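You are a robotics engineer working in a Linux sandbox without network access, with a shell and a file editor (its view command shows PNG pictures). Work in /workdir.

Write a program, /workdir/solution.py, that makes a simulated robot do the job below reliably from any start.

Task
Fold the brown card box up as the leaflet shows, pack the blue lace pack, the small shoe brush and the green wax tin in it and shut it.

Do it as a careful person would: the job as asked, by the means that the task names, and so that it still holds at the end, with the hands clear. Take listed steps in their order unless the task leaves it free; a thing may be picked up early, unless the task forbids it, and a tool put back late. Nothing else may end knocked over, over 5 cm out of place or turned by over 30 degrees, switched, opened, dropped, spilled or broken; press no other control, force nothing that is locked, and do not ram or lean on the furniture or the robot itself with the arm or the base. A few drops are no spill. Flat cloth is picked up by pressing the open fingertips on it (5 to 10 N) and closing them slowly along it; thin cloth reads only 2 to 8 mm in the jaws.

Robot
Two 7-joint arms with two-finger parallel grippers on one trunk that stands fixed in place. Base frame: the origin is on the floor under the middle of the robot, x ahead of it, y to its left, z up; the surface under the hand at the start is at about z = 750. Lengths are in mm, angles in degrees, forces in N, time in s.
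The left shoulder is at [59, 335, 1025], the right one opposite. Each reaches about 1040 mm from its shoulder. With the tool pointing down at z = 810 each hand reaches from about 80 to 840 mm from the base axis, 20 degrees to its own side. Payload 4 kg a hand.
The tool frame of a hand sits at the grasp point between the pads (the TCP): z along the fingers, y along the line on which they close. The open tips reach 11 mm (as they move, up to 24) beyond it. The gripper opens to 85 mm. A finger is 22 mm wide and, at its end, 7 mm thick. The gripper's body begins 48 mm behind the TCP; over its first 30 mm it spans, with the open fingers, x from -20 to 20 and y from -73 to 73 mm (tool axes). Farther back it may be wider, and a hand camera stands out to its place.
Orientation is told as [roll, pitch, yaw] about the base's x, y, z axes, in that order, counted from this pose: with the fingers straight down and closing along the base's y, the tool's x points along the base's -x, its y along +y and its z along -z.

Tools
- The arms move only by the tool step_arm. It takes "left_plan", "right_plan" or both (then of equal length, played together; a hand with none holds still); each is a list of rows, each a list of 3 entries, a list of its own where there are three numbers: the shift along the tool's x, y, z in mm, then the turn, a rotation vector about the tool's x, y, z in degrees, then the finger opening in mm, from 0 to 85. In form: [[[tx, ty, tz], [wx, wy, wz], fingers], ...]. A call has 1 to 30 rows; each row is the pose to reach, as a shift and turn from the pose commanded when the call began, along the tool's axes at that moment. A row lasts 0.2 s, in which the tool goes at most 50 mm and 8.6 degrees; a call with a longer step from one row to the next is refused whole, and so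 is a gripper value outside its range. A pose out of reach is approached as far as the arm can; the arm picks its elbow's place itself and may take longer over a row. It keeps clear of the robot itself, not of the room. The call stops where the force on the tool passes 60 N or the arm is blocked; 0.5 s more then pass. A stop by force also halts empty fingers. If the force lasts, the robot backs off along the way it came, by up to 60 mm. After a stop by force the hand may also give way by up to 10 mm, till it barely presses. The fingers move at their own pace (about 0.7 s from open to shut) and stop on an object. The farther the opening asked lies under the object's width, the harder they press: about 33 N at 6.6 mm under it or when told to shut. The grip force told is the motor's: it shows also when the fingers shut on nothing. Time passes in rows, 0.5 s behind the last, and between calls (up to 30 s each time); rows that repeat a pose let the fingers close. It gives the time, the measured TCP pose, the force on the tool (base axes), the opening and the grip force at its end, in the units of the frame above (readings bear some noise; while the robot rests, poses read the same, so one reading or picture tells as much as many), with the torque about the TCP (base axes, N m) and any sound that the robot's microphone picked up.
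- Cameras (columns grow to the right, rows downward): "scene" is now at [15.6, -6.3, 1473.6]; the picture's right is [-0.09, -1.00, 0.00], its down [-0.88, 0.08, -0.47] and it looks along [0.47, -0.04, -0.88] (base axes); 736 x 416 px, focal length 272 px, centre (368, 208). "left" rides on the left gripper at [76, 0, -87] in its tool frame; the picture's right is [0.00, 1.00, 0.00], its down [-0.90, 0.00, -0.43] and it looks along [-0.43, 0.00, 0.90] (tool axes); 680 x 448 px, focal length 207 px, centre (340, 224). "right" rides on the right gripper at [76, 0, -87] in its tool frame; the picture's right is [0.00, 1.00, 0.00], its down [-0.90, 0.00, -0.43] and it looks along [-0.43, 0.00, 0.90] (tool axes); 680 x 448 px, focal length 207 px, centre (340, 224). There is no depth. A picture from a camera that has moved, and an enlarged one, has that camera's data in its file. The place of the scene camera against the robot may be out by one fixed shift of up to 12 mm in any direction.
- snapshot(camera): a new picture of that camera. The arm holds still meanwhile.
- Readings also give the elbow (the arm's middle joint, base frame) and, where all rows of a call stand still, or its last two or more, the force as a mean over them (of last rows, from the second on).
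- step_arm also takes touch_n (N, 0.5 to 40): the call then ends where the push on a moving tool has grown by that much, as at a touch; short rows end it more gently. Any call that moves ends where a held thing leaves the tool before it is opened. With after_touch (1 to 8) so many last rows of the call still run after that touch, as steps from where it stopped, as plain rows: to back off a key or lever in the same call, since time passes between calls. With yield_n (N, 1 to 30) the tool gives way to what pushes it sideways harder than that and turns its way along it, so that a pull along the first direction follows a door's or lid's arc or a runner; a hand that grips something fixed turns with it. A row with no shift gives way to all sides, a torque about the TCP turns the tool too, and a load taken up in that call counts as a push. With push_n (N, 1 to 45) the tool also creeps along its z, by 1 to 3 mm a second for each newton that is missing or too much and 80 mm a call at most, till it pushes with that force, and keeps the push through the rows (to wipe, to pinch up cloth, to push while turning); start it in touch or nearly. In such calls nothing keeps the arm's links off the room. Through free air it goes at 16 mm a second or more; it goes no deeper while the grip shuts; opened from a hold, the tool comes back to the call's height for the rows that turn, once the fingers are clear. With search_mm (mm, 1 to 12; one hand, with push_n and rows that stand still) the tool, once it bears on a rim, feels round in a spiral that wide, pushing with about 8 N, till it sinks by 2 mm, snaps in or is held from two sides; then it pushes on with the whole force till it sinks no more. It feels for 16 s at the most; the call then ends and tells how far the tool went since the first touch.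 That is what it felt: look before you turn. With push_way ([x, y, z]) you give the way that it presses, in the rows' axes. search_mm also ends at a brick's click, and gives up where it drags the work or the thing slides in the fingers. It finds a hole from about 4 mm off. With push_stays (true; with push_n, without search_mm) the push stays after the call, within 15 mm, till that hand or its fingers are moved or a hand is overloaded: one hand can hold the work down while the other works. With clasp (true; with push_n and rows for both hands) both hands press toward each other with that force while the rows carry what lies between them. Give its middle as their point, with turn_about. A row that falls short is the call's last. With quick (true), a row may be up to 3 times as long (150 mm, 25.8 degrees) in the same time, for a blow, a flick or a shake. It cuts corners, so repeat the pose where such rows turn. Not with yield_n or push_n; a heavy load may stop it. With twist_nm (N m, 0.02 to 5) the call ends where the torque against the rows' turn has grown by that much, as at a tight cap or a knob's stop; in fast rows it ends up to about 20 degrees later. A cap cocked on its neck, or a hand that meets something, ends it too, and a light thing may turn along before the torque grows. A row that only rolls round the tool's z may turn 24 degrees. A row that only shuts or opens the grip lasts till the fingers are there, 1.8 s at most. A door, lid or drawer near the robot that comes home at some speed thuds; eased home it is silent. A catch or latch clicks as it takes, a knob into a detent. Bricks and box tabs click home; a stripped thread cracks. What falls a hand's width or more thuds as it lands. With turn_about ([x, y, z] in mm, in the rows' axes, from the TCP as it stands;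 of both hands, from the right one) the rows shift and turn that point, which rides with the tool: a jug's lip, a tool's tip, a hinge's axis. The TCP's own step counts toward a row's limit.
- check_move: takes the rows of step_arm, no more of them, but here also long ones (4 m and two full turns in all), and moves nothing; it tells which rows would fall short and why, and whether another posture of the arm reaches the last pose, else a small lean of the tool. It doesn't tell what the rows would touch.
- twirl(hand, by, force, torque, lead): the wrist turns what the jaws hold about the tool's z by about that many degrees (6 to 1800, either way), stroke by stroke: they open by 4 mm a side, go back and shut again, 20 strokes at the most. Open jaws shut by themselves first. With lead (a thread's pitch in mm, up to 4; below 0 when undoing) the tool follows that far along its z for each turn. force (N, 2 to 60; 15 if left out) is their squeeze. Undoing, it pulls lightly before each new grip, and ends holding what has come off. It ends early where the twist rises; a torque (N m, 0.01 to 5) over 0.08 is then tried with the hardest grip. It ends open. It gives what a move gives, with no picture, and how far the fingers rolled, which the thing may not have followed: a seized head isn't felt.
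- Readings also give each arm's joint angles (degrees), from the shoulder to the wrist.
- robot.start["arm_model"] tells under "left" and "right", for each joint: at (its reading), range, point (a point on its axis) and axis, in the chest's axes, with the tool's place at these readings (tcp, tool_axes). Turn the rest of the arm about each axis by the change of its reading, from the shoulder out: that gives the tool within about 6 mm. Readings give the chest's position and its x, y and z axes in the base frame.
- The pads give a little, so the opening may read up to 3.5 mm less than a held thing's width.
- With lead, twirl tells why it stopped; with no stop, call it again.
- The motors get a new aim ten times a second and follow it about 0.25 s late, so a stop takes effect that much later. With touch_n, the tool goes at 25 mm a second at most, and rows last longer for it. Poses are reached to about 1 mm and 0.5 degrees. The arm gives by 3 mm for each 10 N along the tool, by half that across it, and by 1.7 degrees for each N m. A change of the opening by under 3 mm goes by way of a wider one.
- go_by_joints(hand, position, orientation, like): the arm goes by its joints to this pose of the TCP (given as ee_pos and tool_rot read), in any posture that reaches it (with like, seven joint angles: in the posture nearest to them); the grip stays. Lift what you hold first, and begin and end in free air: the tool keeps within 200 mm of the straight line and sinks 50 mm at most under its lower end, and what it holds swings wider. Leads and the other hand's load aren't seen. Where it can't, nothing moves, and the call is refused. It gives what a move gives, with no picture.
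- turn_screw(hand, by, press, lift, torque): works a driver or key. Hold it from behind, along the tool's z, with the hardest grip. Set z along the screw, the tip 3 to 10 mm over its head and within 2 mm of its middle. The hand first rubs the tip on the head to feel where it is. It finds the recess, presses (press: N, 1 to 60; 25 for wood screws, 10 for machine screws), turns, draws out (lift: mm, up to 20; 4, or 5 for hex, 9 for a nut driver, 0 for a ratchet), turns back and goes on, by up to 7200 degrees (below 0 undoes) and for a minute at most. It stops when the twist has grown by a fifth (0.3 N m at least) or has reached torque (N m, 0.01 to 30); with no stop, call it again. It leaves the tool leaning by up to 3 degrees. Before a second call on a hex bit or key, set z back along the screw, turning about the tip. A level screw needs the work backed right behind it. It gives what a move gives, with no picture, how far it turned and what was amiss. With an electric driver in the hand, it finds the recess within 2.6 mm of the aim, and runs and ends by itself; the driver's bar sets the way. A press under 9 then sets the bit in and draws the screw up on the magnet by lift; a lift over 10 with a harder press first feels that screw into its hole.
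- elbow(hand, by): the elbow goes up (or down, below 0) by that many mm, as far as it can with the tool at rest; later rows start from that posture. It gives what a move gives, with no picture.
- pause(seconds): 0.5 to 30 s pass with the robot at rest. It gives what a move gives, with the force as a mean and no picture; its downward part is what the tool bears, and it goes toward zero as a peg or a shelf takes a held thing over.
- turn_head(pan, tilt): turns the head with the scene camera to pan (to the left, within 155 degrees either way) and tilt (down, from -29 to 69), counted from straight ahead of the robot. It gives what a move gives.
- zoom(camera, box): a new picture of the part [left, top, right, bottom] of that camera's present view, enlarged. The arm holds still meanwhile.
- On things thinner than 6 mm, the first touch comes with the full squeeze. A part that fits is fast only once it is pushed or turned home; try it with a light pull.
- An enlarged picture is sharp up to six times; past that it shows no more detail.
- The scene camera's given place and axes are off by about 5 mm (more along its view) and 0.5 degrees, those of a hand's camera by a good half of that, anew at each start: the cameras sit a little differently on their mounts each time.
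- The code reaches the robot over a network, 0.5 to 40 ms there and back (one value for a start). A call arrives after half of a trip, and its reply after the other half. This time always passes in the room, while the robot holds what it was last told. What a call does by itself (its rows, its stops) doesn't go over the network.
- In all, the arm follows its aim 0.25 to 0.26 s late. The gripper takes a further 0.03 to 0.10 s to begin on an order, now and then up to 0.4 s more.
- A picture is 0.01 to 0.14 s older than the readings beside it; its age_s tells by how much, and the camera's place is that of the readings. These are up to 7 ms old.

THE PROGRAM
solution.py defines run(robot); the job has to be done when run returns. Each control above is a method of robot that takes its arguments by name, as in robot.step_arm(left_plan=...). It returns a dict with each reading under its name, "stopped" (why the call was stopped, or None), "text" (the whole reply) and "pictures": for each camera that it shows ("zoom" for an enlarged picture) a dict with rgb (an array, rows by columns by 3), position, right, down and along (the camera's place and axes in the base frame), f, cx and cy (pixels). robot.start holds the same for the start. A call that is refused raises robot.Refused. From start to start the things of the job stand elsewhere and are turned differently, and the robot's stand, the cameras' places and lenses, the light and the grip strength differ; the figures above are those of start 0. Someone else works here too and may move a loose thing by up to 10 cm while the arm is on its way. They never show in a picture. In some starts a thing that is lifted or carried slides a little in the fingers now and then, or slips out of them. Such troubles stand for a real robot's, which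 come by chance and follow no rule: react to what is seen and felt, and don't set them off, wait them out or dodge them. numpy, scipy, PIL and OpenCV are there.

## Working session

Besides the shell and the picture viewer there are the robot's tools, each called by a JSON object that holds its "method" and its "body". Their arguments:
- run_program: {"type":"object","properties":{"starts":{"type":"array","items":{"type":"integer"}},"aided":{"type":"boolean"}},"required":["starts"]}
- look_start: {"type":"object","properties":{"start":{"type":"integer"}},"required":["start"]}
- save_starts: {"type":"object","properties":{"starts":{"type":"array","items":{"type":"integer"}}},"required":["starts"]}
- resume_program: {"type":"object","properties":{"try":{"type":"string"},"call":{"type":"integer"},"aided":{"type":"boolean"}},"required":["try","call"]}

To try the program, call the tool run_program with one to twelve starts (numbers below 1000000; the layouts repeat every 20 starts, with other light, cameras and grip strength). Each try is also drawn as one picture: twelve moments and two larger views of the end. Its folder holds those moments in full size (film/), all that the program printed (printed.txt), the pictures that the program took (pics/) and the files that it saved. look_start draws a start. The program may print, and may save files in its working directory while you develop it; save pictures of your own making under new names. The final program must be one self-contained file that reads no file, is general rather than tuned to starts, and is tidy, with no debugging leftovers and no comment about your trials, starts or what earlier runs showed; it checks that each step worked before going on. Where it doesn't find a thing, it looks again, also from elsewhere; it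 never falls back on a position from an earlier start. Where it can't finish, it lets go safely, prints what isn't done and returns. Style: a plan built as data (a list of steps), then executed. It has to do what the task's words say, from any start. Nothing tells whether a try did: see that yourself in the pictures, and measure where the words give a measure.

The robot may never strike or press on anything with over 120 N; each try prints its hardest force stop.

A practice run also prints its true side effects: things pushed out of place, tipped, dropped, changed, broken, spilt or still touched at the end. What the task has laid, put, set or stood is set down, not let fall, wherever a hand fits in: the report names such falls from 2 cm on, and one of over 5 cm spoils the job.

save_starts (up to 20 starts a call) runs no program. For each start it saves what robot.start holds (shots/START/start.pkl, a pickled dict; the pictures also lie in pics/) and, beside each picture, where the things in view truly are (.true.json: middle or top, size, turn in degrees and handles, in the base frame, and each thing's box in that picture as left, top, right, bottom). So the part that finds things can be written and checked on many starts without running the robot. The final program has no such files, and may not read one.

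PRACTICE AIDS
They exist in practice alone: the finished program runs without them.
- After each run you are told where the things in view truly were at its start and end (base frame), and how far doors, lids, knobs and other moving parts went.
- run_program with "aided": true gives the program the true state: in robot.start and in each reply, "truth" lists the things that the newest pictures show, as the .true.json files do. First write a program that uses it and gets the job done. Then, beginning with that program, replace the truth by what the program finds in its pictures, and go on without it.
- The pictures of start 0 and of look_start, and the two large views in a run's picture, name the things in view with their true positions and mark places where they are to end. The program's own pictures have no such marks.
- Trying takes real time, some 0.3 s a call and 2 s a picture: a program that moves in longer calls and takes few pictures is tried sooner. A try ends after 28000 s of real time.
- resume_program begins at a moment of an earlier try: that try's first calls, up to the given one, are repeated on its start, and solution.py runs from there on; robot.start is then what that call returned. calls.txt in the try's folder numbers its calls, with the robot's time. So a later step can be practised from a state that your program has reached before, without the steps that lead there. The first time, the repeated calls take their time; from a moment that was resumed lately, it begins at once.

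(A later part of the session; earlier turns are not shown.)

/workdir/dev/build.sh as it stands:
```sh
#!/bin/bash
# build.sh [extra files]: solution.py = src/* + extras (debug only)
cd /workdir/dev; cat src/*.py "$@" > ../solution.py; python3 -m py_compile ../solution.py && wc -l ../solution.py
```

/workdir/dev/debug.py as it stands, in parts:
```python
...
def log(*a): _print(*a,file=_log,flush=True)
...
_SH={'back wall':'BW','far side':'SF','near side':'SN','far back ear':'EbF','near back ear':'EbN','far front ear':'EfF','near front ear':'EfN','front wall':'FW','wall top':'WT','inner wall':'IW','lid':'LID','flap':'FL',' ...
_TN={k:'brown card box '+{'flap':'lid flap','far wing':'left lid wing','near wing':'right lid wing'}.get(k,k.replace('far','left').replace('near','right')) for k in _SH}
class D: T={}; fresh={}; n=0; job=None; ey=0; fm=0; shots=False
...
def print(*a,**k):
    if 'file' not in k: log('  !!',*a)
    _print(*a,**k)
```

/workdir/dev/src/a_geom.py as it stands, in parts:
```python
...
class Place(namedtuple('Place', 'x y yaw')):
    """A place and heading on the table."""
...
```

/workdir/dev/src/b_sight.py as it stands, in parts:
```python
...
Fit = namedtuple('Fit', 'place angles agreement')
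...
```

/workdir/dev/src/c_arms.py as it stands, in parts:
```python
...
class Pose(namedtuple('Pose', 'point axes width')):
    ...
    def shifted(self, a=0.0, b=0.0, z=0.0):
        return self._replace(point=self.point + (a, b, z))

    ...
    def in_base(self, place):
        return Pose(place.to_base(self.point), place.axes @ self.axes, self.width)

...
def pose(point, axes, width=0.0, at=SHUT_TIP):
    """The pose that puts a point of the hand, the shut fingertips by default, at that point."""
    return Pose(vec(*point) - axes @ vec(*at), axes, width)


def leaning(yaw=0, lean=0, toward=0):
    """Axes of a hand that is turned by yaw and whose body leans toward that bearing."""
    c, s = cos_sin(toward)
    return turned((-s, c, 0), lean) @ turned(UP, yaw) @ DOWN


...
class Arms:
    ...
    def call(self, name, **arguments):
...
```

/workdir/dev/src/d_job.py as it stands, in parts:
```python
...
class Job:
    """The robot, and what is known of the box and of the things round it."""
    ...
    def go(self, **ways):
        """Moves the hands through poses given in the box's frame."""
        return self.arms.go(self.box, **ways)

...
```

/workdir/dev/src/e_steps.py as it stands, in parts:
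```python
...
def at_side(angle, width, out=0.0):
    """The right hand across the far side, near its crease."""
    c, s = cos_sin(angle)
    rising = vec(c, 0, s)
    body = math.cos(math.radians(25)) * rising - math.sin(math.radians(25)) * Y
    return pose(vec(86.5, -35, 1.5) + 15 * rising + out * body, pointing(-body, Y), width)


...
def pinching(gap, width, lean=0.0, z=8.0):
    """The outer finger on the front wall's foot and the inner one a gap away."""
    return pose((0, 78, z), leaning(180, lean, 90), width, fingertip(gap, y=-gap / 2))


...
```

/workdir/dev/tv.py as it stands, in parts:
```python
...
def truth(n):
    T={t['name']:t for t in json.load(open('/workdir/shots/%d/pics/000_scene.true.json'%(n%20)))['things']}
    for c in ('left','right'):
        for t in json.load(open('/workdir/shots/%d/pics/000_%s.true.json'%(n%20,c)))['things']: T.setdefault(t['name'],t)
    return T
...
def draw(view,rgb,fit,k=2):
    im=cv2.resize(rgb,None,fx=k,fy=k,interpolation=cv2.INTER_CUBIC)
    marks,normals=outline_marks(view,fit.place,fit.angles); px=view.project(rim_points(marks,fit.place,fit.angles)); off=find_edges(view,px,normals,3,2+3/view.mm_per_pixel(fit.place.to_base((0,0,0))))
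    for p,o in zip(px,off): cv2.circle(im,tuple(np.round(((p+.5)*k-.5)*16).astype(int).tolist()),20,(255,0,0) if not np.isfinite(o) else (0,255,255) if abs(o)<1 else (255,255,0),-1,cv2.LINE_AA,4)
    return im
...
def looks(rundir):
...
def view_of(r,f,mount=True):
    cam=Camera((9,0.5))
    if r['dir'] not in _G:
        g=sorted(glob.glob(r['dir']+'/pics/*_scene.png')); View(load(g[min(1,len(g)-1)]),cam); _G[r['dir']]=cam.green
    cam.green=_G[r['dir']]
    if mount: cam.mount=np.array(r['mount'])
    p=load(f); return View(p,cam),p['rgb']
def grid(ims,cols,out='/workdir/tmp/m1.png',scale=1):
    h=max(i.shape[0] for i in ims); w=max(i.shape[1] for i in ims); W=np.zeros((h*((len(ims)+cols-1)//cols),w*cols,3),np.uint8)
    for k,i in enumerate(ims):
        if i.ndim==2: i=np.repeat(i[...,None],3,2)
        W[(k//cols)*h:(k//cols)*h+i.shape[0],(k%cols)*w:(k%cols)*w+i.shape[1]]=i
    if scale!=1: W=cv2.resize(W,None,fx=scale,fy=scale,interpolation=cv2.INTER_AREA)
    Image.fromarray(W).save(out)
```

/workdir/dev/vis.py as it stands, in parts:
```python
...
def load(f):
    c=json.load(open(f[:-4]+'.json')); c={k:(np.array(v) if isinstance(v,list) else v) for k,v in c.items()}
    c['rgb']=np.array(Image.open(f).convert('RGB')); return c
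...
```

View /workdir/tmp/m1.png

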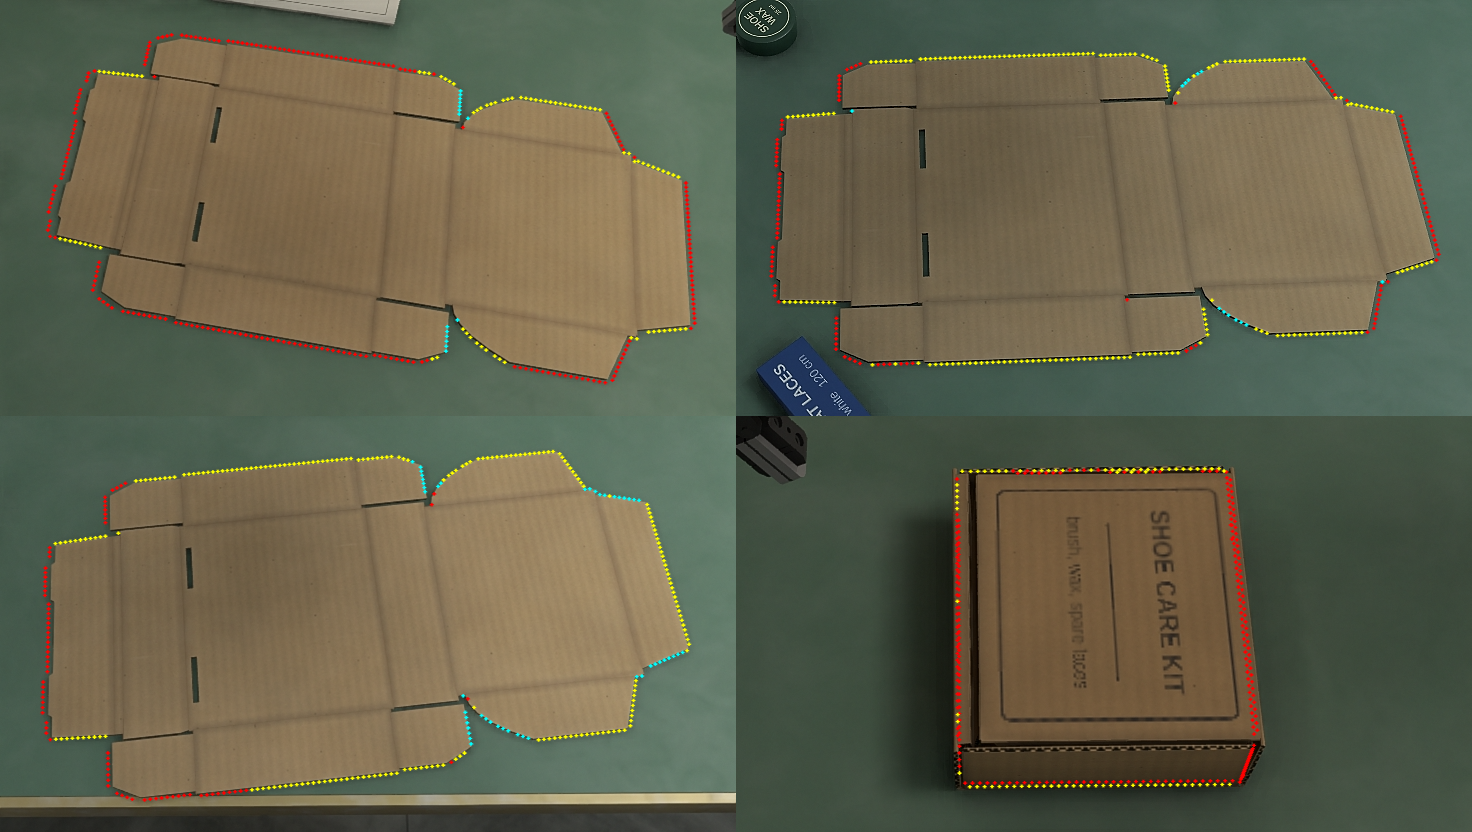

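```bash
cd /workdir; python3 - <<'E'
exec(open('/workdir/dev/tv.py').read())
T=truth(0); print(T['brown card box']); print(T['brown card box lid']); print(T['brown card box back wall'])
ims=[]
L={r['n']:(r,f) for r,f in looks('/workdir/runs/033_start121')}
for n in (118,131,193,59):
    r,f=L[n]; v,rgb=view_of(r,f)
    print(n,f,np.round(r['box'],1),r['truebox'],{k:round(x) for k,x in r['true'].items()})
    ims.append(draw(v,rgb,Fit(Place(*r['box']),r['folds'],0),1))
grid(ims,2)
E
```

```text
{'name': 'brown card box', 'centre': [478.0, -141.0, 751.0], 'size': [173.0, 153.0, 3.0], 'yaw': 169.0, 'tilt': 0, 'foot_top_z': [750.0, 753.0], 'box': [370, 161, 421, 212]}
{'name': 'brown card box lid', 'centre': [442.0, -334.0, 751.0], 'moves': 'turns', 'axis': [-0.98, 0.19, 0.0], 'pivot': [455.0, -263.0, 751.0], 'now': 0.0, 'shut_open': [90.0, 0.0], 'box': [436, 167, 485, 216]}
{'name': 'brown card box back wall', 'centre': [460.0, -240.0, 751.0], 'moves': 'turns', 'axis': [-0.98, 0.19, 0.0], 'pivot': [464.0, -216.0, 751.0], 'now': -0.0, 'shut_open': [90.0, 0.0], 'box': [421, 165, 437, 213]}
118 /workdir/runs/033_start121/pics/144_zoom.png [ 439.1 -151.    -1.3] [437.0, -151.0, -1.0] {'far back ear': 86, 'near back ear': 87, 'far front ear': 90, 'near front ear': 90, 'front wall': 90, 'wall top': 80, 'inner wall': 99, 'lid': 0, 'flap': 0, 'far wing': 0, 'near wing': 0}
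131 /workdir/runs/033_start121/pics/158_zoom.png [478.7 -71.1   4.3] [476.0, -71.0, 4.0] {'back wall': 38, 'far side': 89, 'near side': 90, 'far back ear': 86, 'near back ear': 87, 'far front ear': 90, 'near front ear': 90, 'front wall': 90, 'wall top': 80, 'inner wall': 101, 'flap': 1}
193 /workdir/runs/033_start121/pics/227_zoom.png [ 4.287e+02 -6.880e+01  3.000e-01] [426.0, -70.0, 0.0] {'back wall': 37, 'far side': 89, 'near side': 90, 'far back ear': 86, 'near back ear': 87, 'wall top': 80, 'lid': 3, 'flap': 53, 'far wing': 94, 'near wing': 92}
59 /workdir/runs/033_start121/pics/075_zoom.png [ 434.1 -149.9   -1.2] [433.0, -149.0, -1.0] {'far back ear': -12, 'near back ear': -31, 'far front ear': -12, 'near front ear': -31, 'front wall': 0, 'wall top': 0, 'inner wall': 0, 'lid': 0, 'flap': 0, 'far wing': 0, 'near wing': 0}
```

View /workdir/tmp/m1.png

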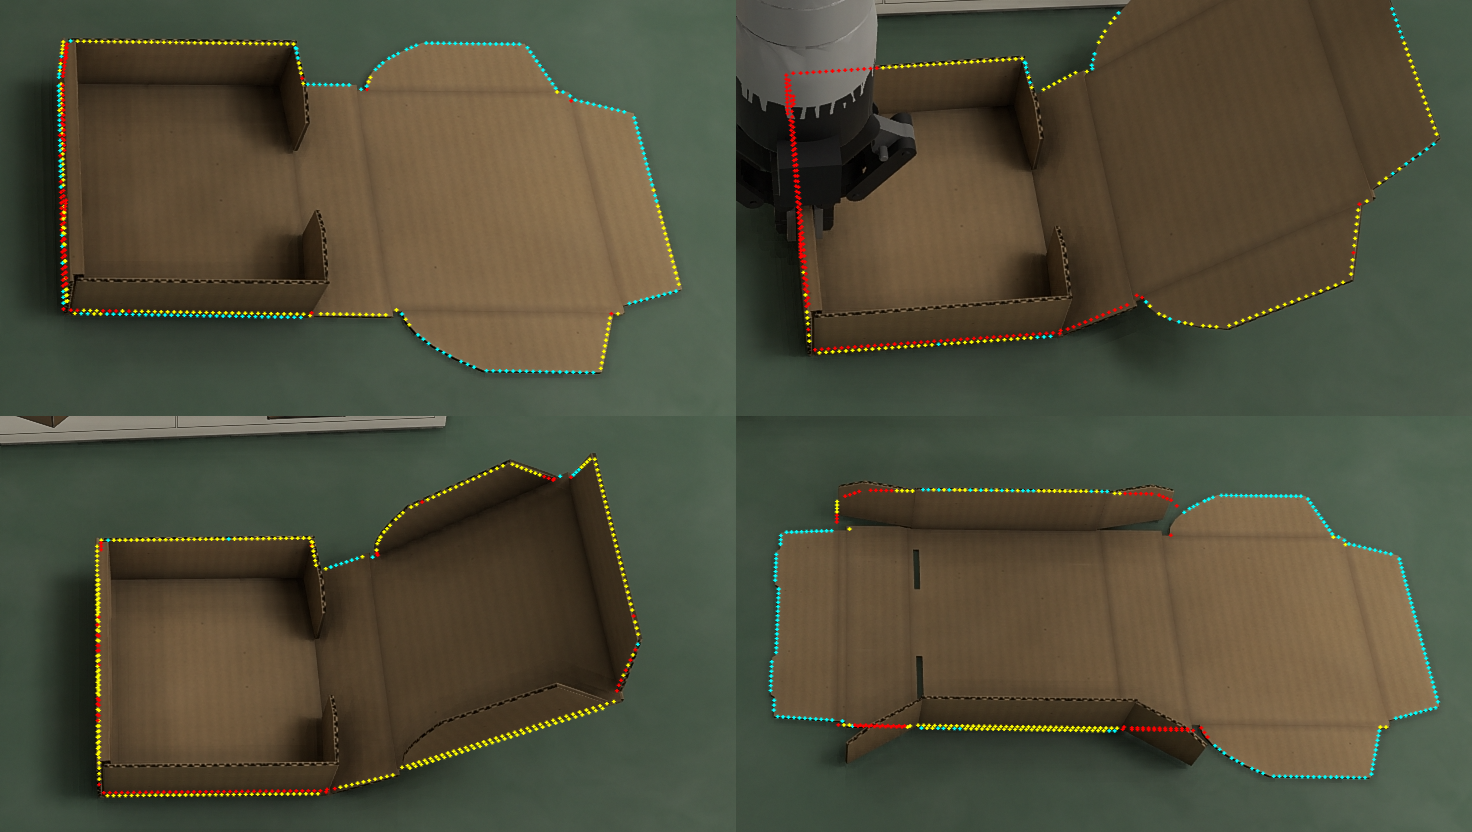

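```bash
cd /workdir; for s in 121 130; do echo "--- $s"; awk '/^== roll the front/{p=1} /^== (ok|FAILED): roll/{p=0} p' runs/033_start$s/log.txt | cut -c1-150 | grep -vE "park|take_stance|grip_side|way_out"; done | head -120
```

```text
--- 121
== roll the front wall over into its slots #89
  @91 look a0.90 0.2s box[436 -151 -2] err[-0.9 0.8 -0.4] | 
   #95 raise_front t=206 L[50 217 93] F[0 0 -0] w0.0 R[90 -35 17] F[-0 -1 0] w3.1 e389 
   #96 raise_front t=208 L[50 194 6] F[0 0 1] w0.0 R[90 -37 39] F[0 -0 0] w3.1 e400 
   #97 raise_front t=211 L[50 100 84] F[-0 1 -1] w0.0 R[88 -35 17] F[-0 -2 9] w3.1 e315 
   #98 lock_front t=212 L[21 72 79] F[-1 3 3] w18.8 R[88 -35 17] F[-2 -2 8] w3.1 e244 
   #99 lock_front t=214 L[13 56 42] F[0 1 3] w48.8 R[88 -36 17] F[-2 -1 9] w3.1 e182 
   #100 lock_front t=216 L[2 62 16] F[1 -0 4] w32.0 R[88 -36 17] F[-3 -2 8] w3.1 e65 
   #101 lock_front t=217 L[1 66 14] F[-1 5 10] w23.4 R[88 -36 17] F[-3 -2 8] w3.1 e66 
   #102 lock_front t=218 L[2 66 14] F[-1 4 8] w22.1 R[88 -36 17] F[-2 -2 8] w3.1 e69 
   #103 lock_front t=219 L[2 67 15] F[0 2 10] w20.3 R[88 -36 17] F[-2 -2 9] w3.1 e71 
   #104 lock_front t=220 L[2 68 15] F[-1 1 7] w19.9 R[88 -36 17] F[-0 -2 8] w3.1 e71 
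   #105 lock_front t=221 L[2 68 14] F[1 1 7] w19.2 R[88 -36 17] F[-2 -2 8] w3.1 e71 
   #106 lock_front t=222 L[2 69 15] F[-1 5 10] w15.2 R[88 -36 17] F[-2 -2 9] w3.1 e84 
   #107 lock_front t=223 L[2 70 15] F[-1 3 9] w13.2 R[88 -36 17] F[-1 -3 9] w3.1 e100 
   #108 lock_front t=224 L[2 70 15] F[1 -2 8] w14.3 R[88 -36 18] F[-2 -2 9] w3.1 e112 
   #109 lock_front t=226 L[2 73 14] F[-0 6 9] w9.3 R[88 -36 17] F[-2 -2 9] w3.1 e68 
   #110 lock_front t=226 L[2 72 14] F[3 -1 5] w10.5 R[88 -36 17] F[-1 -1 7] w3.1 e81 
   #111 lock_front t=227 L[3 72 14] F[3 -2 6] w11.8 R[88 -36 18] F[-2 -1 10] w3.1 e96 
   #112 lock_front t=228 L[2 71 14] F[2 -4 7] w14.4 R[88 -36 18] F[-3 -1 10] w3.1 e112 
     heard: click, click
   #113 lock_front t=230 L[2 73 14] F[0 6 8] w9.6 R[88 -35 17] F[-0 -2 8] w3.1 e69 
   #114 lock_front t=231 L[1 72 9] F[-0 0 0] w26.0 R[88 -35 17] F[-1 -0 9] w3.1 e67 
   #115 lock_front t=233 L[-1 72 75] F[0 -1 1] w26.0 R[88 -35 17] F[-2 -1 8] w3.1 e86 
  @118 look a0.64 0.2s box[439 -151 -1] err[-2.1 -0.0 0.3] | 
--- 130
== roll the front wall over into its slots #91
  @93 look a0.90 0.2s box[434 -120 -1] err[-1.2 1.3 0.3] | 
   #97 raise_front t=210 L[50 217 93] F[0 0 -0] w0.0 R[89 -36 17] F[0 0 1] w2.9 e399 
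   #98 raise_front t=212 L[51 193 7] F[-2 1 0] w0.0 R[89 -38 40] F[0 1 -1] w2.9 e412 
   #99 raise_front t=215 L[50 102 86] F[-0 1 -0] w0.0 R[87 -36 18] F[-1 -2 8] w2.9 e331 
   #100 lock_front t=217 L[21 72 80] F[-1 3 2] w19.1 R[87 -36 18] F[-1 -2 7] w3.4 e264 
   #101 lock_front t=218 L[12 56 44] F[2 2 3] w48.0 R[87 -36 18] F[0 -1 7] w3.4 e200 
   #102 lock_front t=220 L[2 62 18] F[-1 1 6] w32.0 R[87 -36 18] F[-2 -1 5] w3.4 e82 
   #103 lock_front t=221 L[3 66 15] F[-1 6 10] w23.3 R[87 -36 18] F[-1 -1 7] w3.4 e79 
   #104 lock_front t=222 L[3 67 15] F[1 3 8] w22.1 R[87 -36 18] F[-1 -3 8] w3.4 e81 
   #105 lock_front t=223 L[3 68 15] F[1 3 7] w21.0 R[87 -36 18] F[-1 -3 7] w3.4 e86 
   #106 lock_front t=224 L[2 69 16] F[0 3 8] w19.2 R[87 -37 17] F[-1 -2 7] w3.4 e88 
   #107 lock_front t=225 L[2 69 16] F[1 2 10] w19.2 R[87 -37 17] F[-2 -2 7] w3.4 e88 
   #108 lock_front t=227 L[3 70 16] F[-1 6 11] w15.1 R[87 -37 17] F[-1 -2 6] w3.4 e99 
   #109 lock_front t=228 L[3 71 16] F[-1 2 9] w12.7 R[87 -37 17] F[-1 -2 7] w3.4 e116 
   #110 lock_front t=229 L[3 71 17] F[3 -1 9] w13.8 R[87 -37 19] F[-2 -2 9] w3.4 e129 
   #111 lock_front t=231 L[3 73 16] F[0 7 11] w9.2 R[87 -37 17] F[-1 -2 7] w3.4 e84 
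   #112 lock_front t=232 L[3 73 16] F[1 1 8] w10.2 R[87 -37 18] F[-1 -1 8] w3.4 e91 
   #113 lock_front t=233 L[3 72 16] F[2 0 8] w12.1 R[87 -37 19] F[-1 -1 9] w3.4 e107 
   #114 lock_front t=234 L[3 71 16] F[1 -2 7] w13.9 R[87 -37 19] F[-3 -1 9] w2.8 e127 
   #115 lock_front t=235 L[3 73 16] F[-1 7 10] w9.7 R[87 -36 18] F[-1 -2 6] w3.1 e81 
   #116 lock_front t=236 L[3 73 16] F[2 1 6] w10.3 R[87 -36 18] F[-1 -0 7] w3.1 e95 
   #117 lock_front t=237 L[3 72 15] F[2 -2 7] w12.0 R[87 -36 19] F[-3 -1 10] w3.1 e110 
   #118 lock_front t=238 L[3 72 16] F[2 -2 6] w14.0 R[87 -36 19] F[-2 -1 9] w2.8 e130 
   #119 lock_front t=239 L[3 73 15] F[0 7 8] w9.4 R[87 -36 18] F[-0 -1 7] w3.1 e81 
   #120 lock_front t=240 L[0 72 10] F[0 -0 0] w26.3 R[87 -36 18] F[-1 -1 7] w3.1 e80 
   #121 lock_front t=242 L[1 73 78] F[-0 1 0] w26.0 R[87 -36 18] F[-2 -2 6] w3.1 e108 
  !! Trying to roll the front wall over into its slots: the tabs did not click.
   #122 let_go t=243 R[88 -44 33] F[0 -1 -1] w12.8 e103 
   #123 let_go t=244 R[88 -68 133] F[0 -1 -1] w12.8 e103 
   #124 let_go t=246 L[2 73 94] F[-0 -0 -0] w36.0 e109 
   #125 let_go t=248 L[1 74 199] F[-0 0 -1] w36.0 e137 
  @127 look a0.77 0.2s box[434 -121 -1] err[-0.4 0.7 -0.3] | WT=82/74 IW=98/105
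   #131 raise_front t=257 L[50 215 94] F[0 0 -0] w0.1 R[88 -35 17] F[0 1 0] w3.3 e314 
   #132 raise_front t=260 L[51 195 8] F[-0 -0 -0] w0.1 R[87 -37 39] F[-0 -0 -1] w3.3 e314 
   #133 raise_front t=264 L[49 103 85] F[-1 -0 1] w0.1 R[87 -35 17] F[-1 1 8] w2.7 e260 
   #134 lock_front t=266 L[20 73 77] F[-0 -0 -0] w19.4 R[87 -35 17] F[-1 1 7] w2.7 e208 
   #135 lock_front t=268 L[10 58 40] F[0 1 1] w48.5 R[87 -35 17] F[-0 1 7] w2.7 e157 
   #136 lock_front t=270 L[-0 66 12] F[0 -0 0] w31.4 R[87 -35 17] F[0 0 8] w2.7 e49 
   #137 lock_front t=270 L[-0 67 8] F[1 1 1] w21.8 R[87 -35 17] F[-0 0 8] w3.0 e44 
   #138 lock_front t=271 L[-0 68 8] F[0 1 0] w16.7 R[87 -36 17] F[1 -1 7] w3.0 e45 
   #139 lock_front t=272 L[-0 70 8] F[0 1 0] w13.4 R[87 -36 17] F[1 -1 9] w3.0 e45 
   #140 lock_front t=273 L[-0 72 8] F[1 2 -0] w9.6 R[87 -36 17] F[0 -1 7] w3.0 e45 
   #141 lock_front t=274 L[-0 73 8] F[1 -2 1] w9.6 R[87 -35 17] F[-0 -1 7] w3.0 e48 
   #142 lock_front t=275 L[-0 74 8] F[3 -3 0] w10.6 R[86 -34 17] F[-2 2 8] w2.7 e58 
   #143 lock_front t=276 L[-0 74 8] F[2 -5 0] w12.4 R[86 -33 18] F[-3 3 10] w2.7 e74 
   #144 lock_front t=277 L[-0 73 9] F[2 -5 -1] w14.7 R[86 -33 18] F[-3 3 9] w2.7 e88 
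   #145 lock_front t=278 L[-0 73 8] F[0 2 1] w9.2 R[87 -35 17] F[-1 -1 7] w3.0 e48 
   #146 lock_front t=279 L[-0 74 8] F[2 -4 0] w10.2 R[87 -34 17] F[-2 1 10] w2.8 e58 
   #147 lock_front t=280 L[-1 74 9] F[2 -4 -0] w11.9 R[86 -33 18] F[-2 2 9] w2.8 e70 
   #148 lock_front t=281 L[-1 73 9] F[3 -6 -2] w14.5 R[86 -33 18] F[-2 3 10] w3.0 e89 
     heard: click, click
   #149 lock_front t=283 L[-0 73 9] F[0 2 0] w9.3 R[87 -35 17] F[-1 -1 7] w3.0 e50 
   #150 lock_front t=284 L[-1 74 10] F[0 0 -1] w25.9 R[87 -35 17] F[-1 -1 8] w3.0 e48 
   #151 lock_front t=285 L[-1 74 77] F[0 -0 -0] w25.9 R[87 -35 17] F[-1 -0 7] w3.0 e70 
  @156 look a0.47 0.5s box[434 -121 -1] err[-0.4 -0.3 0.7] | 
  !! Trying to roll the front wall over into its slots: the box is not to be seen.
  @159 look a0.47 0.5s box[434 -121 -1] err[-0.4 -0.3 0.7] | 
  !! Trying to roll the front wall over into its slots: the box is not to be seen.
  @162 look a0.49 0.5s box[434 -121 -1] err[-0.4 -0.3 0.7] | 
  !! Trying to roll the front wall over into its slots: the box is not to be seen.
```

```bash
cd /workdir; for s in 130 133 139; do echo "--- $s"; grep -E "^  @|^== (ok|FAIL)|!!|heard" runs/033_start$s/log.txt | cut -c1-170 | awk 'NR>2' | tail -22; done
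```

```text
--- 130
== ok: raise the near side t=80 elbow 333 force 13 L [9 19 -12 107 -14 50 148] R [-17 57 -48 118 27 10 52]
  @44 look a0.86 0.2s box[430 -120 0] err[-0.7 1.1 -0.1] | 
  @61 look a0.81 0.7s box[432 -120 -1] err[-1.3 1.3 -0.3] | SF=84/? SN=90/? EbF=0/-12 EbN=0/-33 EfF=0/-12 EfN=0/-33
== ok: stand the sides upright t=129 elbow 317 force 25 L [9 19 -12 106 -13 50 148] R [-66 32 -81 96 18 75 74]
  @62 look a0.81 0.2s box[432 -120 -1] err[-1.4 1.3 -0.3] | EbF=0/-12 EbN=0/-33 EfF=0/-12 EfN=0/-33
  @76 look a0.80 0.7s box[434 -120 -1] err[-1.2 1.0 0.3] | EbF=0/-12 EfF=92/88 EfN=90/90
== ok: fold the front ears in t=161 elbow 318 force 24 L [7 20 -14 105 -12 50 148] R [-66 33 -81 96 18 75 73]
  @77 look a0.79 0.2s box[434 -120 -1] err[-1.2 1.1 0.3] | EbF=0/-12
  @91 look a0.89 0.7s box[434 -120 -1] err[-1.2 1.4 0.3] | EbF=88/87 EbN=88/86
== ok: fold the back ears in t=193 elbow 322 force 17 L [6 21 -16 104 -11 51 147] R [-66 31 -79 97 16 74 75]
  @93 look a0.90 0.2s box[434 -120 -1] err[-1.2 1.3 0.3] | 
  !! Trying to roll the front wall over into its slots: the tabs did not click.
  @127 look a0.77 0.2s box[434 -121 -1] err[-0.4 0.7 -0.3] | WT=82/74 IW=98/105
     heard: click, click
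  @156 look a0.47 0.5s box[434 -121 -1] err[-0.4 -0.3 0.7] | 
  !! Trying to roll the front wall over into its slots: the box is not to be seen.
  @159 look a0.47 0.5s box[434 -121 -1] err[-0.4 -0.3 0.7] | 
  !! Trying to roll the front wall over into its slots: the box is not to be seen.
  @162 look a0.49 0.5s box[434 -121 -1] err[-0.4 -0.3 0.7] | 
  !! Trying to roll the front wall over into its slots: the box is not to be seen.
== FAILED: roll the front wall over into its slots t=290 elbow 412 force 13 L [40 20 29 106 -30 56 6] R [-66 32 -79 96 16 75 74]
  !! Not done: roll the front wall over into its slots; raise the back wall; fold the near wing in; fold the far wing in; fold the flap in; pack the blue lace pack; pack 
--- 133
== ok: align the cameras t=22 elbow 347 force 1 L [-15 7 -13 104 2 70 162] R [8 35 -15 125 29 -13 -4]
  @24 look a0.98 0.1s box[429 -194 0] err[0.6 1.5 -0.2] | 
  @31 look a0.98 0.4s box[428 -194 0] err[0.7 1.1 -0.0] | SF=28/47
  !! Trying to raise the far side: the far side stands at only 28 degrees.
  @47 look a0.99 0.4s box[427 -195 0] err[0.1 1.9 -0.2] | SF=52/51
== ok: raise the far side t=77 elbow 318 force 18 L [6 25 -31 101 1 49 125] R [-37 70 -67 120 66 27 26]
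  @54 look a0.88 0.4s box[427 -196 0] err[0.3 1.6 -0.1] | SN=46/46
== ok: raise the near side t=92 elbow 324 force 12 L [5 25 -32 102 0 48 126] R [-37 70 -67 120 66 27 25]
  @58 look a0.85 0.2s box[427 -196 -0] err[-0.1 1.6 0.0] | 
  @75 look a0.81 0.6s box[429 -195 -1] err[0.1 1.8 -0.4] | SF=84/? SN=66/? EbF=0/-12 EbN=0/-26 EfF=0/-12 EfN=0/-26
  !! Trying to stand the sides upright: the near side stands at only 66 degrees.
  @76 look a0.82 0.1s box[429 -195 -1] err[0.2 1.8 -0.4] | EbF=0/-12 EbN=0/-26 EfF=0/-12 EfN=0/-26
  @87 look a0.82 0.6s box[429 -196 -1] err[0.8 1.8 -0.4] | SF=84/? SN=66/? EbF=0/-12 EbN=0/-36 EfF=0/-12 EfN=0/-36
  !! Trying to stand the sides upright: the near side stands at only 66 degrees.
  @88 look a0.83 0.2s box[429 -196 -1] err[0.7 1.8 -0.4] | EbF=0/-12 EbN=0/-36 EfF=0/-12 EfN=0/-36
  @99 look a0.83 0.7s box[429 -196 -1] err[0.5 1.7 -0.4] | SF=84/? SN=66/? EbF=0/-12 EbN=0/-37 EfF=0/-12 EfN=0/-37
  !! Trying to stand the sides upright: the near side stands at only 66 degrees.
  @100 look a0.83 0.2s box[429 -196 -1] err[0.5 1.6 -0.4] | EbF=0/-12 EbN=0/-37 EfF=0/-12 EfN=0/-37
  @111 look a0.84 0.6s box[430 -195 -1] err[0.2 1.4 -0.4] | SF=84/? SN=66/94 EbF=0/-12 EfF=0/-12 EfN=0/-37
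  !! Trying to stand the sides upright: the near side stands at only 66 degrees.
== FAILED: stand the sides upright t=216 elbow 329 force 25 L [3 27 -36 100 4 49 124] R [-71 53 -102 92 39 91 61]
  !! Not done: stand the sides upright; fold the front ears in; fold the back ears in; roll the front wall over into its slots; raise the back wall; fold the near wing in
--- 139
== ok: align the cameras t=37 elbow 348 force 1 L [-14 7 -12 104 2 70 162] R [10 48 -48 115 40 8 17]
  @24 look a0.98 0.1s box[361 -120 -0] err[0.5 0.5 0.2] | 
  @31 look a0.99 0.4s box[362 -120 -0] err[-0.0 0.7 0.0] | SF=46/46
== ok: raise the far side t=63 elbow 340 force 17 L [7 12 -18 117 -14 45 145] R [-10 51 -39 130 50 -6 24]
  @33 look a0.98 0.1s box[409 -120 -0] err[-0.1 0.6 0.0] | 
  @40 look a0.93 0.5s box[407 -121 -0] err[-0.2 0.5 0.0] | SN=48/49
== ok: raise the near side t=80 elbow 333 force 13 L [0 18 -24 110 -10 49 143] R [-17 57 -49 122 52 6 26]
  @44 look a0.89 0.2s box[408 -121 -0] err[-0.6 0.7 0.1] | 
  @61 look a0.81 0.8s box[409 -121 -1] err[0.0 0.6 -0.2] | SF=-14/? SN=68/? EbF=0/-12 EfF=0/-12 EfN=0/-40
  !! Trying to stand the sides upright: the far side stands at only -14 degrees.
  @62 look a0.80 0.2s box[409 -121 -1] err[-0.1 0.6 -0.2] | EbF=0/-12 EfF=0/-12 EfN=0/-40
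  @79 look a0.78 0.6s box[409 -121 -1] err[0.5 0.2 -0.3] | SF=-18/? SN=68/? EbF=0/-21 EfF=0/-20 EfN=0/-40
  !! Trying to stand the sides upright: the far side stands at only -18 degrees.
  @80 look a0.79 0.2s box[409 -121 -1] err[0.4 0.2 -0.3] | EbF=0/-21 EfF=0/-20 EfN=0/-40
  @97 look a0.78 0.7s box[411 -122 -1] err[0.8 0.9 -0.4] | SF=-18/? SN=94/? EbF=0/-23 EfF=0/-21 EfN=0/-40
  !! Trying to stand the sides upright: the far side stands at only -18 degrees.
  @98 look a0.76 0.2s box[411 -122 -1] err[0.7 1.0 -0.4] | EbF=0/-23 EfF=0/-21 EfN=0/-40
  @109 look a0.76 0.6s box[409 -121 -1] err[0.6 1.3 -0.4] | SF=-18/? SN=94/? EbF=0/-23 EfF=0/-21 EfN=0/-40
  !! Trying to stand the sides upright: the far side stands at only -18 degrees.
== FAILED: stand the sides upright t=237 elbow 341 force 28 L [4 18 -19 109 -11 48 146] R [-71 44 -100 100 31 81 57]
  !! Not done: stand the sides upright; fold the front ears in; fold the back ears in; roll the front wall over into its slots; raise the back wall; fold the near wing in
```

```bash
cd /workdir/dev; cat > x1.py <<'E'

def run(robot):
    job=Job(robot); D.job=job; job.box=Place(434,-120,-1)
    import json; r=json.load(open('/workdir/runs/033_start130/look_093.json')) if 0 else None
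    job.box=Place(%s)
    a=job.arms; job.eyes.overview=None
    a.aim['left']=pinching(13.8,0,0).in_base(job.box)
    a.aim['right']=at_side(89,0).shifted(z=-4).in_base(job.box)
    def T(tag):
        r=a.call('snapshot',camera='scene'); log(tag,a.clicks,{_SH[k]:D.fresh[v]['now'] for k,v in _TN.items() if v in D.fresh and k in('front wall','wall top','inner wall')})
    T('start')
    job.go(left=pinching(10,26),rest=2); T('open')
    job.go(left=pinching(10,26,z=75),step=20)
    top=lambda z: pose((0,71,z),leaning(180),0)
    job.go(left=top(62),rest=3)
    for z in (52,46,40,34,28,22):
        job.go(left=top(z),step=4,rest=1); T('press %%d'%%z)
        if a.clicks>=2: break
    job.go(left=top(70),step=10); T('end')
E
python3 - <<'E'
import json
b=json.load(open('/workdir/runs/033_start130/look_093.json'))['box']
s=open('/workdir/dev/x1.py').read()%(', '.join('%.2f'%x for x in b)); open('/workdir/dev/x1.py','w').write(s)
E
./build.sh debug.py x1.py
```

```text
1745 ../solution.py
```

{"method": "resume_program", "body": {"try": "033_start130", "call": 111, "aided": true}}

```text
start 130: the program ran to its end; ended at 239 s after 11 calls; force stops 0; side effects: kit box left side is still touched; picture: runs/034_start130/film.png
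truly, at the start (base frame, mm): brown card box middle [396.0, -54.0, 751.0], turned -162.0 degrees; blue lace pack middle [295.0, 223.0, 759.0], turned -127.0 degrees; brown card box inside top [396.0, -55.0, 753.0], turned -162.0 degrees; small shoe brush middle [424.0, 278.0, 760.0], turned 52.0 degrees; green wax tin middle [581.0, 261.0, 760.0], turned -177.0 degrees; brown card box front wall middle [364.0, 42.0, 751.0], turned to -0.0 degrees (shut 90.0, open 0.0); brown card box wall top middle [356.0, 68.0, 751.0], turned to -0.0 degrees (shut 90.0, open 0.0); brown card box inner wall middle [347.0, 94.0, 751.0], turned to -0.0 degrees (shut 90.0, open 0.0); brown card box right side middle [290.0, -88.0, 751.0], turned to 0.0 degrees (shut 90.0, open 0.0); brown card box right front ear middle [259.0, 9.0, 751.0], turned to -0.0 degrees (shut 90.0, open 0.0); brown card box left side middle [501.0, -19.0, 751.0], turned to 0.0 degrees (shut 90.0, open 0.0); brown card box left front ear middle [469.0, 78.0, 751.0], turned to -0.0 degrees (shut 90.0, open 0.0); brown card box back wall middle [427.0, -149.0, 751.0], turned to -0.0 degrees (shut 90.0, open 0.0); brown card box right back ear middle [322.0, -183.0, 751.0], turned to 0.0 degrees (shut 90.0, open 0.0); brown card box left back ear middle [532.0, -115.0, 751.0], turned to 0.0 degrees (shut 90.0, open 0.0); brown card box lid middle [456.0, -240.0, 751.0], turned to 0.0 degrees (shut 90.0, open 0.0)
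truly, at the end (base frame, mm): brown card box middle [435.0, -120.0, 751.0], turned 179.0 degrees; blue lace pack middle [295.0, 223.0, 759.0], turned -127.0 degrees; brown card box inside top [435.0, -122.0, 753.0], turned 179.0 degrees; small shoe brush middle [424.0, 278.0, 760.0], turned 52.0 degrees; green wax tin middle [581.0, 261.0, 760.0], turned -177.0 degrees; brown card box left back ear middle [493.0, -196.0, 776.0], turned to 86.8 degrees (shut 90.0, open 0.0); brown card box wall top middle [436.0, -46.0, 800.0], turned to 80.8 degrees (shut 90.0, open 0.0); brown card box left side middle [522.0, -122.0, 776.0], turned to 89.1 degrees (shut 90.0, open 0.0); brown card box inner wall middle [436.0, -50.0, 777.0], turned to 98.2 degrees (shut 90.0, open 0.0); brown card box front wall middle [436.0, -43.0, 776.0], turned to 89.5 degrees (shut 90.0, open 0.0); brown card box right front ear middle [379.0, -45.0, 775.0], turned to 89.6 degrees (shut 90.0, open 0.0); brown card box left front ear middle [494.0, -48.0, 776.0], turned to 89.6 degrees (shut 90.0, open 0.0); brown card box back wall middle [433.0, -221.0, 752.0], turned to 0.1 degrees (shut 90.0, open 0.0); brown card box right side middle [348.0, -118.0, 776.0], turned to 90.1 degrees (shut 90.0, open 0.0); brown card box right back ear middle [374.0, -194.0, 775.0], turned to 86.2 degrees (shut 90.0, open 0.0); brown card box left lid wing middle [531.0, -321.0, 752.0], turned to 0.5 degrees (shut 90.0, open 0.0)
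truly, parts that move: brown card box front wall turns from 90 (shut) to 0 (open) degrees: -0 at the start, -0 to 90.7 on the way, 89.5 at the end; brown card box wall top turns from 90 (shut) to 0 (open) degrees: -0 at the start, -0 to 96.9 on the way, 80.8 at the end; brown card box inner wall turns from 90 (shut) to 0 (open) degrees: -0 at the start, -0 to 108.8 on the way, 98.2 at the end; brown card box right side turns from 90 (shut) to 0 (open) degrees: 0 at the start, 0 to 156.1 on the way, 90.1 at the end; brown card box right front ear turns from 90 (shut) to 0 (open) degrees: -0 at the start, -63.2 to 161.3 on the way, 89.6 at the end; brown card box left side turns from 90 (shut) to 0 (open) degrees: 0 at the start, 0 to 146.7 on the way, 89.1 at the end; brown card box left front ear turns from 90 (shut) to 0 (open) degrees: -0 at the start, -27.9 to 155.5 on the way, 89.6 at the end; brown card box back wall turns from 90 (shut) to 0 (open) degrees: -0 at the start, -0.9 to 0.9 on the way, 0.1 at the end
```

```bash
cd /workdir; cut -c1-140 runs/034_start130/log.txt
```

```text
start 0 {'FW': 90.0, 'WT': 71.4, 'IW': 108.8}
   #2 run t=232 L[0 72 10] F[-1 0 0] w25.9 e81 
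open 0 {'FW': 89.6, 'WT': 74.8, 'IW': 104.0}
   #4 run t=234 L[1 73 78] F[-0 0 0] w25.9 e105 
   #5 run t=235 L[-0 71 64] F[-0 0 0] w0.0 e100 
   #6 run t=236 L[-0 71 53] F[-0 -1 0] w0.0 e95 
press 52 0 {'FW': 89.6, 'WT': 76.1, 'IW': 102.8}
     heard: click, click
   #8 run t=237 L[0 70 51] F[-2 1 6] w0.0 e95 
press 46 2 {'FW': 89.7, 'WT': 80.8, 'IW': 98.2}
   #10 run t=239 L[-0 71 71] F[-1 -1 0] w0.0 e104 
end 2 {'FW': 89.5, 'WT': 80.8, 'IW': 98.2}
```

```bash
cd /workdir; awk '/^== stand/{p=1} /@61/{p=0} p' runs/033_start139/log.txt | cut -c1-130; cat dev/dry2.py | head -90; cd dev; ./build.sh debug.py; python3 dry2.py 19 2>&1 | tail -20
```

```text
== stand the sides upright #40
   #41 way_out t=82 R[1 77 16] F[0 1 0] w65.9 e333 
   #42 way_out t=83 R[0 71 59] F[-0 -1 0] w65.9 e333 
   #43 park t=86 L[-2 238 170] F[-1 -1 0] w0.1 R[2 -221 262] F[-0 -0 -0] w0.0 e335 
  @44 look a0.89 0.2s box[408 -121 -0] err[-0.6 0.7 0.1] | 
   #45 press_floor t=88 R[0 -36 13] F[1 -0 0] w0.0 e335 
   #46 press_floor t=90 R[0 -35 9] F[-2 -4 21] w0.0 e335 
   #47 over_bend t=92 L[139 34 48] F[-1 1 0] w0.1 R[0 -35 9] F[-3 -3 21] w0.0 e258 
   #48 over_bend t=93 L[135 37 27] F[-1 -1 1] w0.1 R[0 -35 9] F[-4 -4 20] w0.0 e265 
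   #49 over_bend t=96 L[60 41 26] F[6 3 11] w0.1 R[-0 -34 8] F[-2 -2 21] w0.0 e279 
   #51 over_bend t=105 L[119 43 105] F[-1 0 0] w0.1 R[-0 -34 8] F[-3 -1 21] w0.0 e277 
   #52 over_bend t=106 L[-0 128 112] F[-0 1 0] w0.1 R[-0 -34 8] F[-3 -1 20] w0.0 e214 
   #53 over_bend t=109 L[-142 33 52] F[1 -1 0] w0.1 R[-0 -34 8] F[-2 -2 20] w0.0 e122 
   #54 over_bend t=109 L[-136 28 22] F[0 0 -0] w0.1 R[-0 -34 8] F[-3 -2 20] w0.0 e90 
   #55 over_bend t=112 L[-59 30 20] F[-13 7 20] w0.1 R[3 -34 8] F[3 -1 18] w0.0 e101 
   #57 over_bend t=122 L[-117 29 101] F[-1 -0 0] w0.1 R[3 -34 8] F[3 -1 20] w0.0 e167 
   #58 over_bend t=123 L[4 128 104] F[1 -1 0] w0.1 R[3 -34 8] F[2 -0 19] w0.0 e217 
   #59 release t=125 R[1 -35 105] F[-0 -0 -0] w0.0 e217 
   #60 park t=127 L[3 241 168] F[0 0 1] w0.1 R[3 -220 260] F[-1 -1 -1] w0.0 e333 
"dry run of the whole program with stubbed vision: python3 dry2.py [-v] layouts..."
import sys,os,inspect,glob; sys.path.insert(0,'/workdir/dev')
exec(open('/workdir/dev/tv.py').read())
for f in sorted(glob.glob('/workdir/dev/src/[c-z]*.py')): exec(open(f).read())
import mock as M
VERB='-v' in sys.argv
FOOT={0:(655,-2),3:(640,0),5:(690,0),9:(660,0),10:(575,0),12:(745,0),14:(620,0),15:(640,0),19:(568,0)}
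def callers():
    f=sys._getframe(1); o=[]
    while f: o.append(f.f_code.co_name); f=f.f_back
    return o
class W: pass
def width(s,hand):
    c=callers()[1]
    if c=='measured': return s.reading[hand+'_width']
    return {'grip_slots':58,'grip_side':3,'grip_wall':10,'bend_in':3,'check_grips':99,'lock_front':15}.get(c) or W.item.width-1
Arms.width=width
Arms.force=lambda s,hand: vec(0,0,20*(callers()[1] in('press_floor','shut')))
Eyes.snapshot=lambda s,n:None; Eyes.face_table=lambda s:None; Eyes.zoom_on_box=lambda s,*a:None; Eyes.zoom=lambda s,*a:None
def fit_box(views,place,angles,*a,**k): return Fit(place,angles,1)
def leaflet_foot(v): return W.foot
def find_blank(job): return W.box
def find_item(v,item,ground,low,high): return (1,W.items[item]) if item in W.items else (0,Place(0,0,0))
def look(job,**r):
    for k in r:
        k=k.replace('_',' ')
        job.folds[k]=(47 if W.step.startswith('raise') else 82) if 'side' in k else 85 if 'ear' in k else 88 if 'wing' in k else {'back wall':39,'flap':53,'lid':90}[k]
        if k=='back wall': job.folds['lid']=3
Job.look=look
Job.see_packed=lambda job,*its:{i:i.spot for i in its if i not in W.items}
_lf=lock_front
def lock_front(job): _lf(job); job.arms.clicks=2
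_pu=pick_up
def pick_up(job,item):
    W.item=item; r=_pu(job,item); W.items.pop(item); return r
def panel_points(folds):
    out=[]
    for name,(axes,shift) in fold_up(folds).items():
        o=PANELS[name].outline.astype('f4'); lo,hi=o.min(0),o.max(0)
        if name not in PP: PP[name]=at_height(np.array([(a,b) for a in np.linspace(lo[0],hi[0],int((hi[0]-lo[0])/6)+2) for b in np.linspace(lo[1],hi[1],int((hi[1]-lo[1])/6)+2) if cv2.pointPolygonTest(o,(float(a),float(b)),True)>-.5]),1.5)
        out.append(PP[name]@axes.T+shift)
    return np.vstack(out)
PP={}
class Mk(M.Mock):
    key=None
    def check(s):
        M.Mock.check(s); job=s.job; c=callers()
        for h in s.arm:
            p,R=s.pose[h]; C=p+M.hand(s.w[h])@R.T; H=h[0].upper()
            L=W.leaf.from_base(C); k=(np.abs(L[:,1])<225)&(L[:,2]<280)
            if k.any(): s.note('leaf',((0.73*L[k,2]-L[k,0])*0.81).min())
            k=C[:,1]<-715
            if k.any(): s.note('shoe',C[k,2].min()-860)
            for it,pl in W.items.items():
                if it is W.item and 'pick_up' in c: continue
                q=np.abs(pl.from_base(C)-(0,0,10))-(it.length/2,it.width/2,11)
                s.note('item',np.linalg.norm(np.maximum(q,0),axis=1).min())
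            if job.box and h in s.moving and h not in job.holds and (set(c)&{'hover','park','swing','seek','packed','pack'}) and 'release' not in c and not (set(c)&{'grip_slots','press_floor','raise_side'} and 'hover' in c):
                key=tuple(job.folds.values())
                if key!=s.key: s.key=key; s.tree=M.cKDTree(panel_points(job.folds))
                d=s.tree.query(job.box.from_base(C),distance_upper_bound=60)[0].min()-1.5
                if W.step.split()[0] in('pack',) or 'hover' in c or 'swing' in c: s.note('box',min(d,99))
    def step_arm(s,left_plan=None,right_plan=None,**kw):
        s.moving=[h for h,p in (('left',left_plan),('right',right_plan)) if p]; assert len(left_plan or right_plan)<=30
        assert all(0<=r[2]<=85 for p in (left_plan,right_plan) if p for r in p)
        return M.Mock.step_arm(s,left_plan,right_plan)
    def go_by_joints(s,hand,**k): s.moving=[hand]; return M.Mock.go_by_joints(s,hand,**k)
LIM={'hh':12,'arm':25,'mast':20,'tab':4,'Lj':3,'Rj':3,'Lreach':-1,'Rreach':-1,'leaf':10,'wall':0,'item':4,'box':4,'shoe':10}
for n in [int(a) for a in sys.argv[1:] if a!='-v']:
    T=truth(n); W.box=truebox(n); W.items={i:Place(*T[i.name]['centre'][:2],T[i.name]['yaw']*(i is not TIN)) for i in ITEMS}; W.item=None
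    if 'leaflet' in T: L=T['leaflet']; W.leaf=Place(*Place(*L['centre'][:2],L['yaw']+90).to_base((-97,0,0))[:2],L['yaw']+90)
    else: W.leaf=Place(FOOT[n][0],-130,FOOT[n][1])
    F=W.leaf.to_base([(0,y,0) for y in (-210,210)]); ys=np.arange(-360,280,4.)
    W.foot=np.column_stack([np.interp(ys,F[:,1],F[:,0],835,835),ys])
    m=Mk(n); job=m.job=Job(m); out=[]
    for step in make_plan():
        W.step=step.name; step.act(job,*step.arguments)
        if step.check: step.check(job,*step.arguments)
        bad={k:v for k,v in m.worst.items() if v<LIM[k]}
        if VERB: print('%-28s t=%3.0f %4.0f %4.0f'%(step.name[:28],m.t,*job.box[:2]),' '.join('%s=%.0f'%kv for kv in m.worst.items() if kv[1]<LIM[kv[0]]+(25 if 'reach' not in kv[0] else 0)),[np.degrees(a.q).round().astype(int).tolist() for a in m.arm.values()] if bad else '')
        elif bad: out.append(step.name.replace('the ','')[:22]+':'+','.join('%s=%.0f'%kv for kv in bad.items()))
        m.worst={}
    print(n,'foot %.0f t=%.0f'%(W.foot[:,0].min(),m.t),' | '.join(out),flush=True)
1726 ../solution.py
19 foot 568 t=420 find blank and things:wall=-26 | raise far side:Lj=1 | raise near side:mast=13 | stand sides upright:leaf=7 | pack blue lace pack:box=0 | pack green wax tin:box=4
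```

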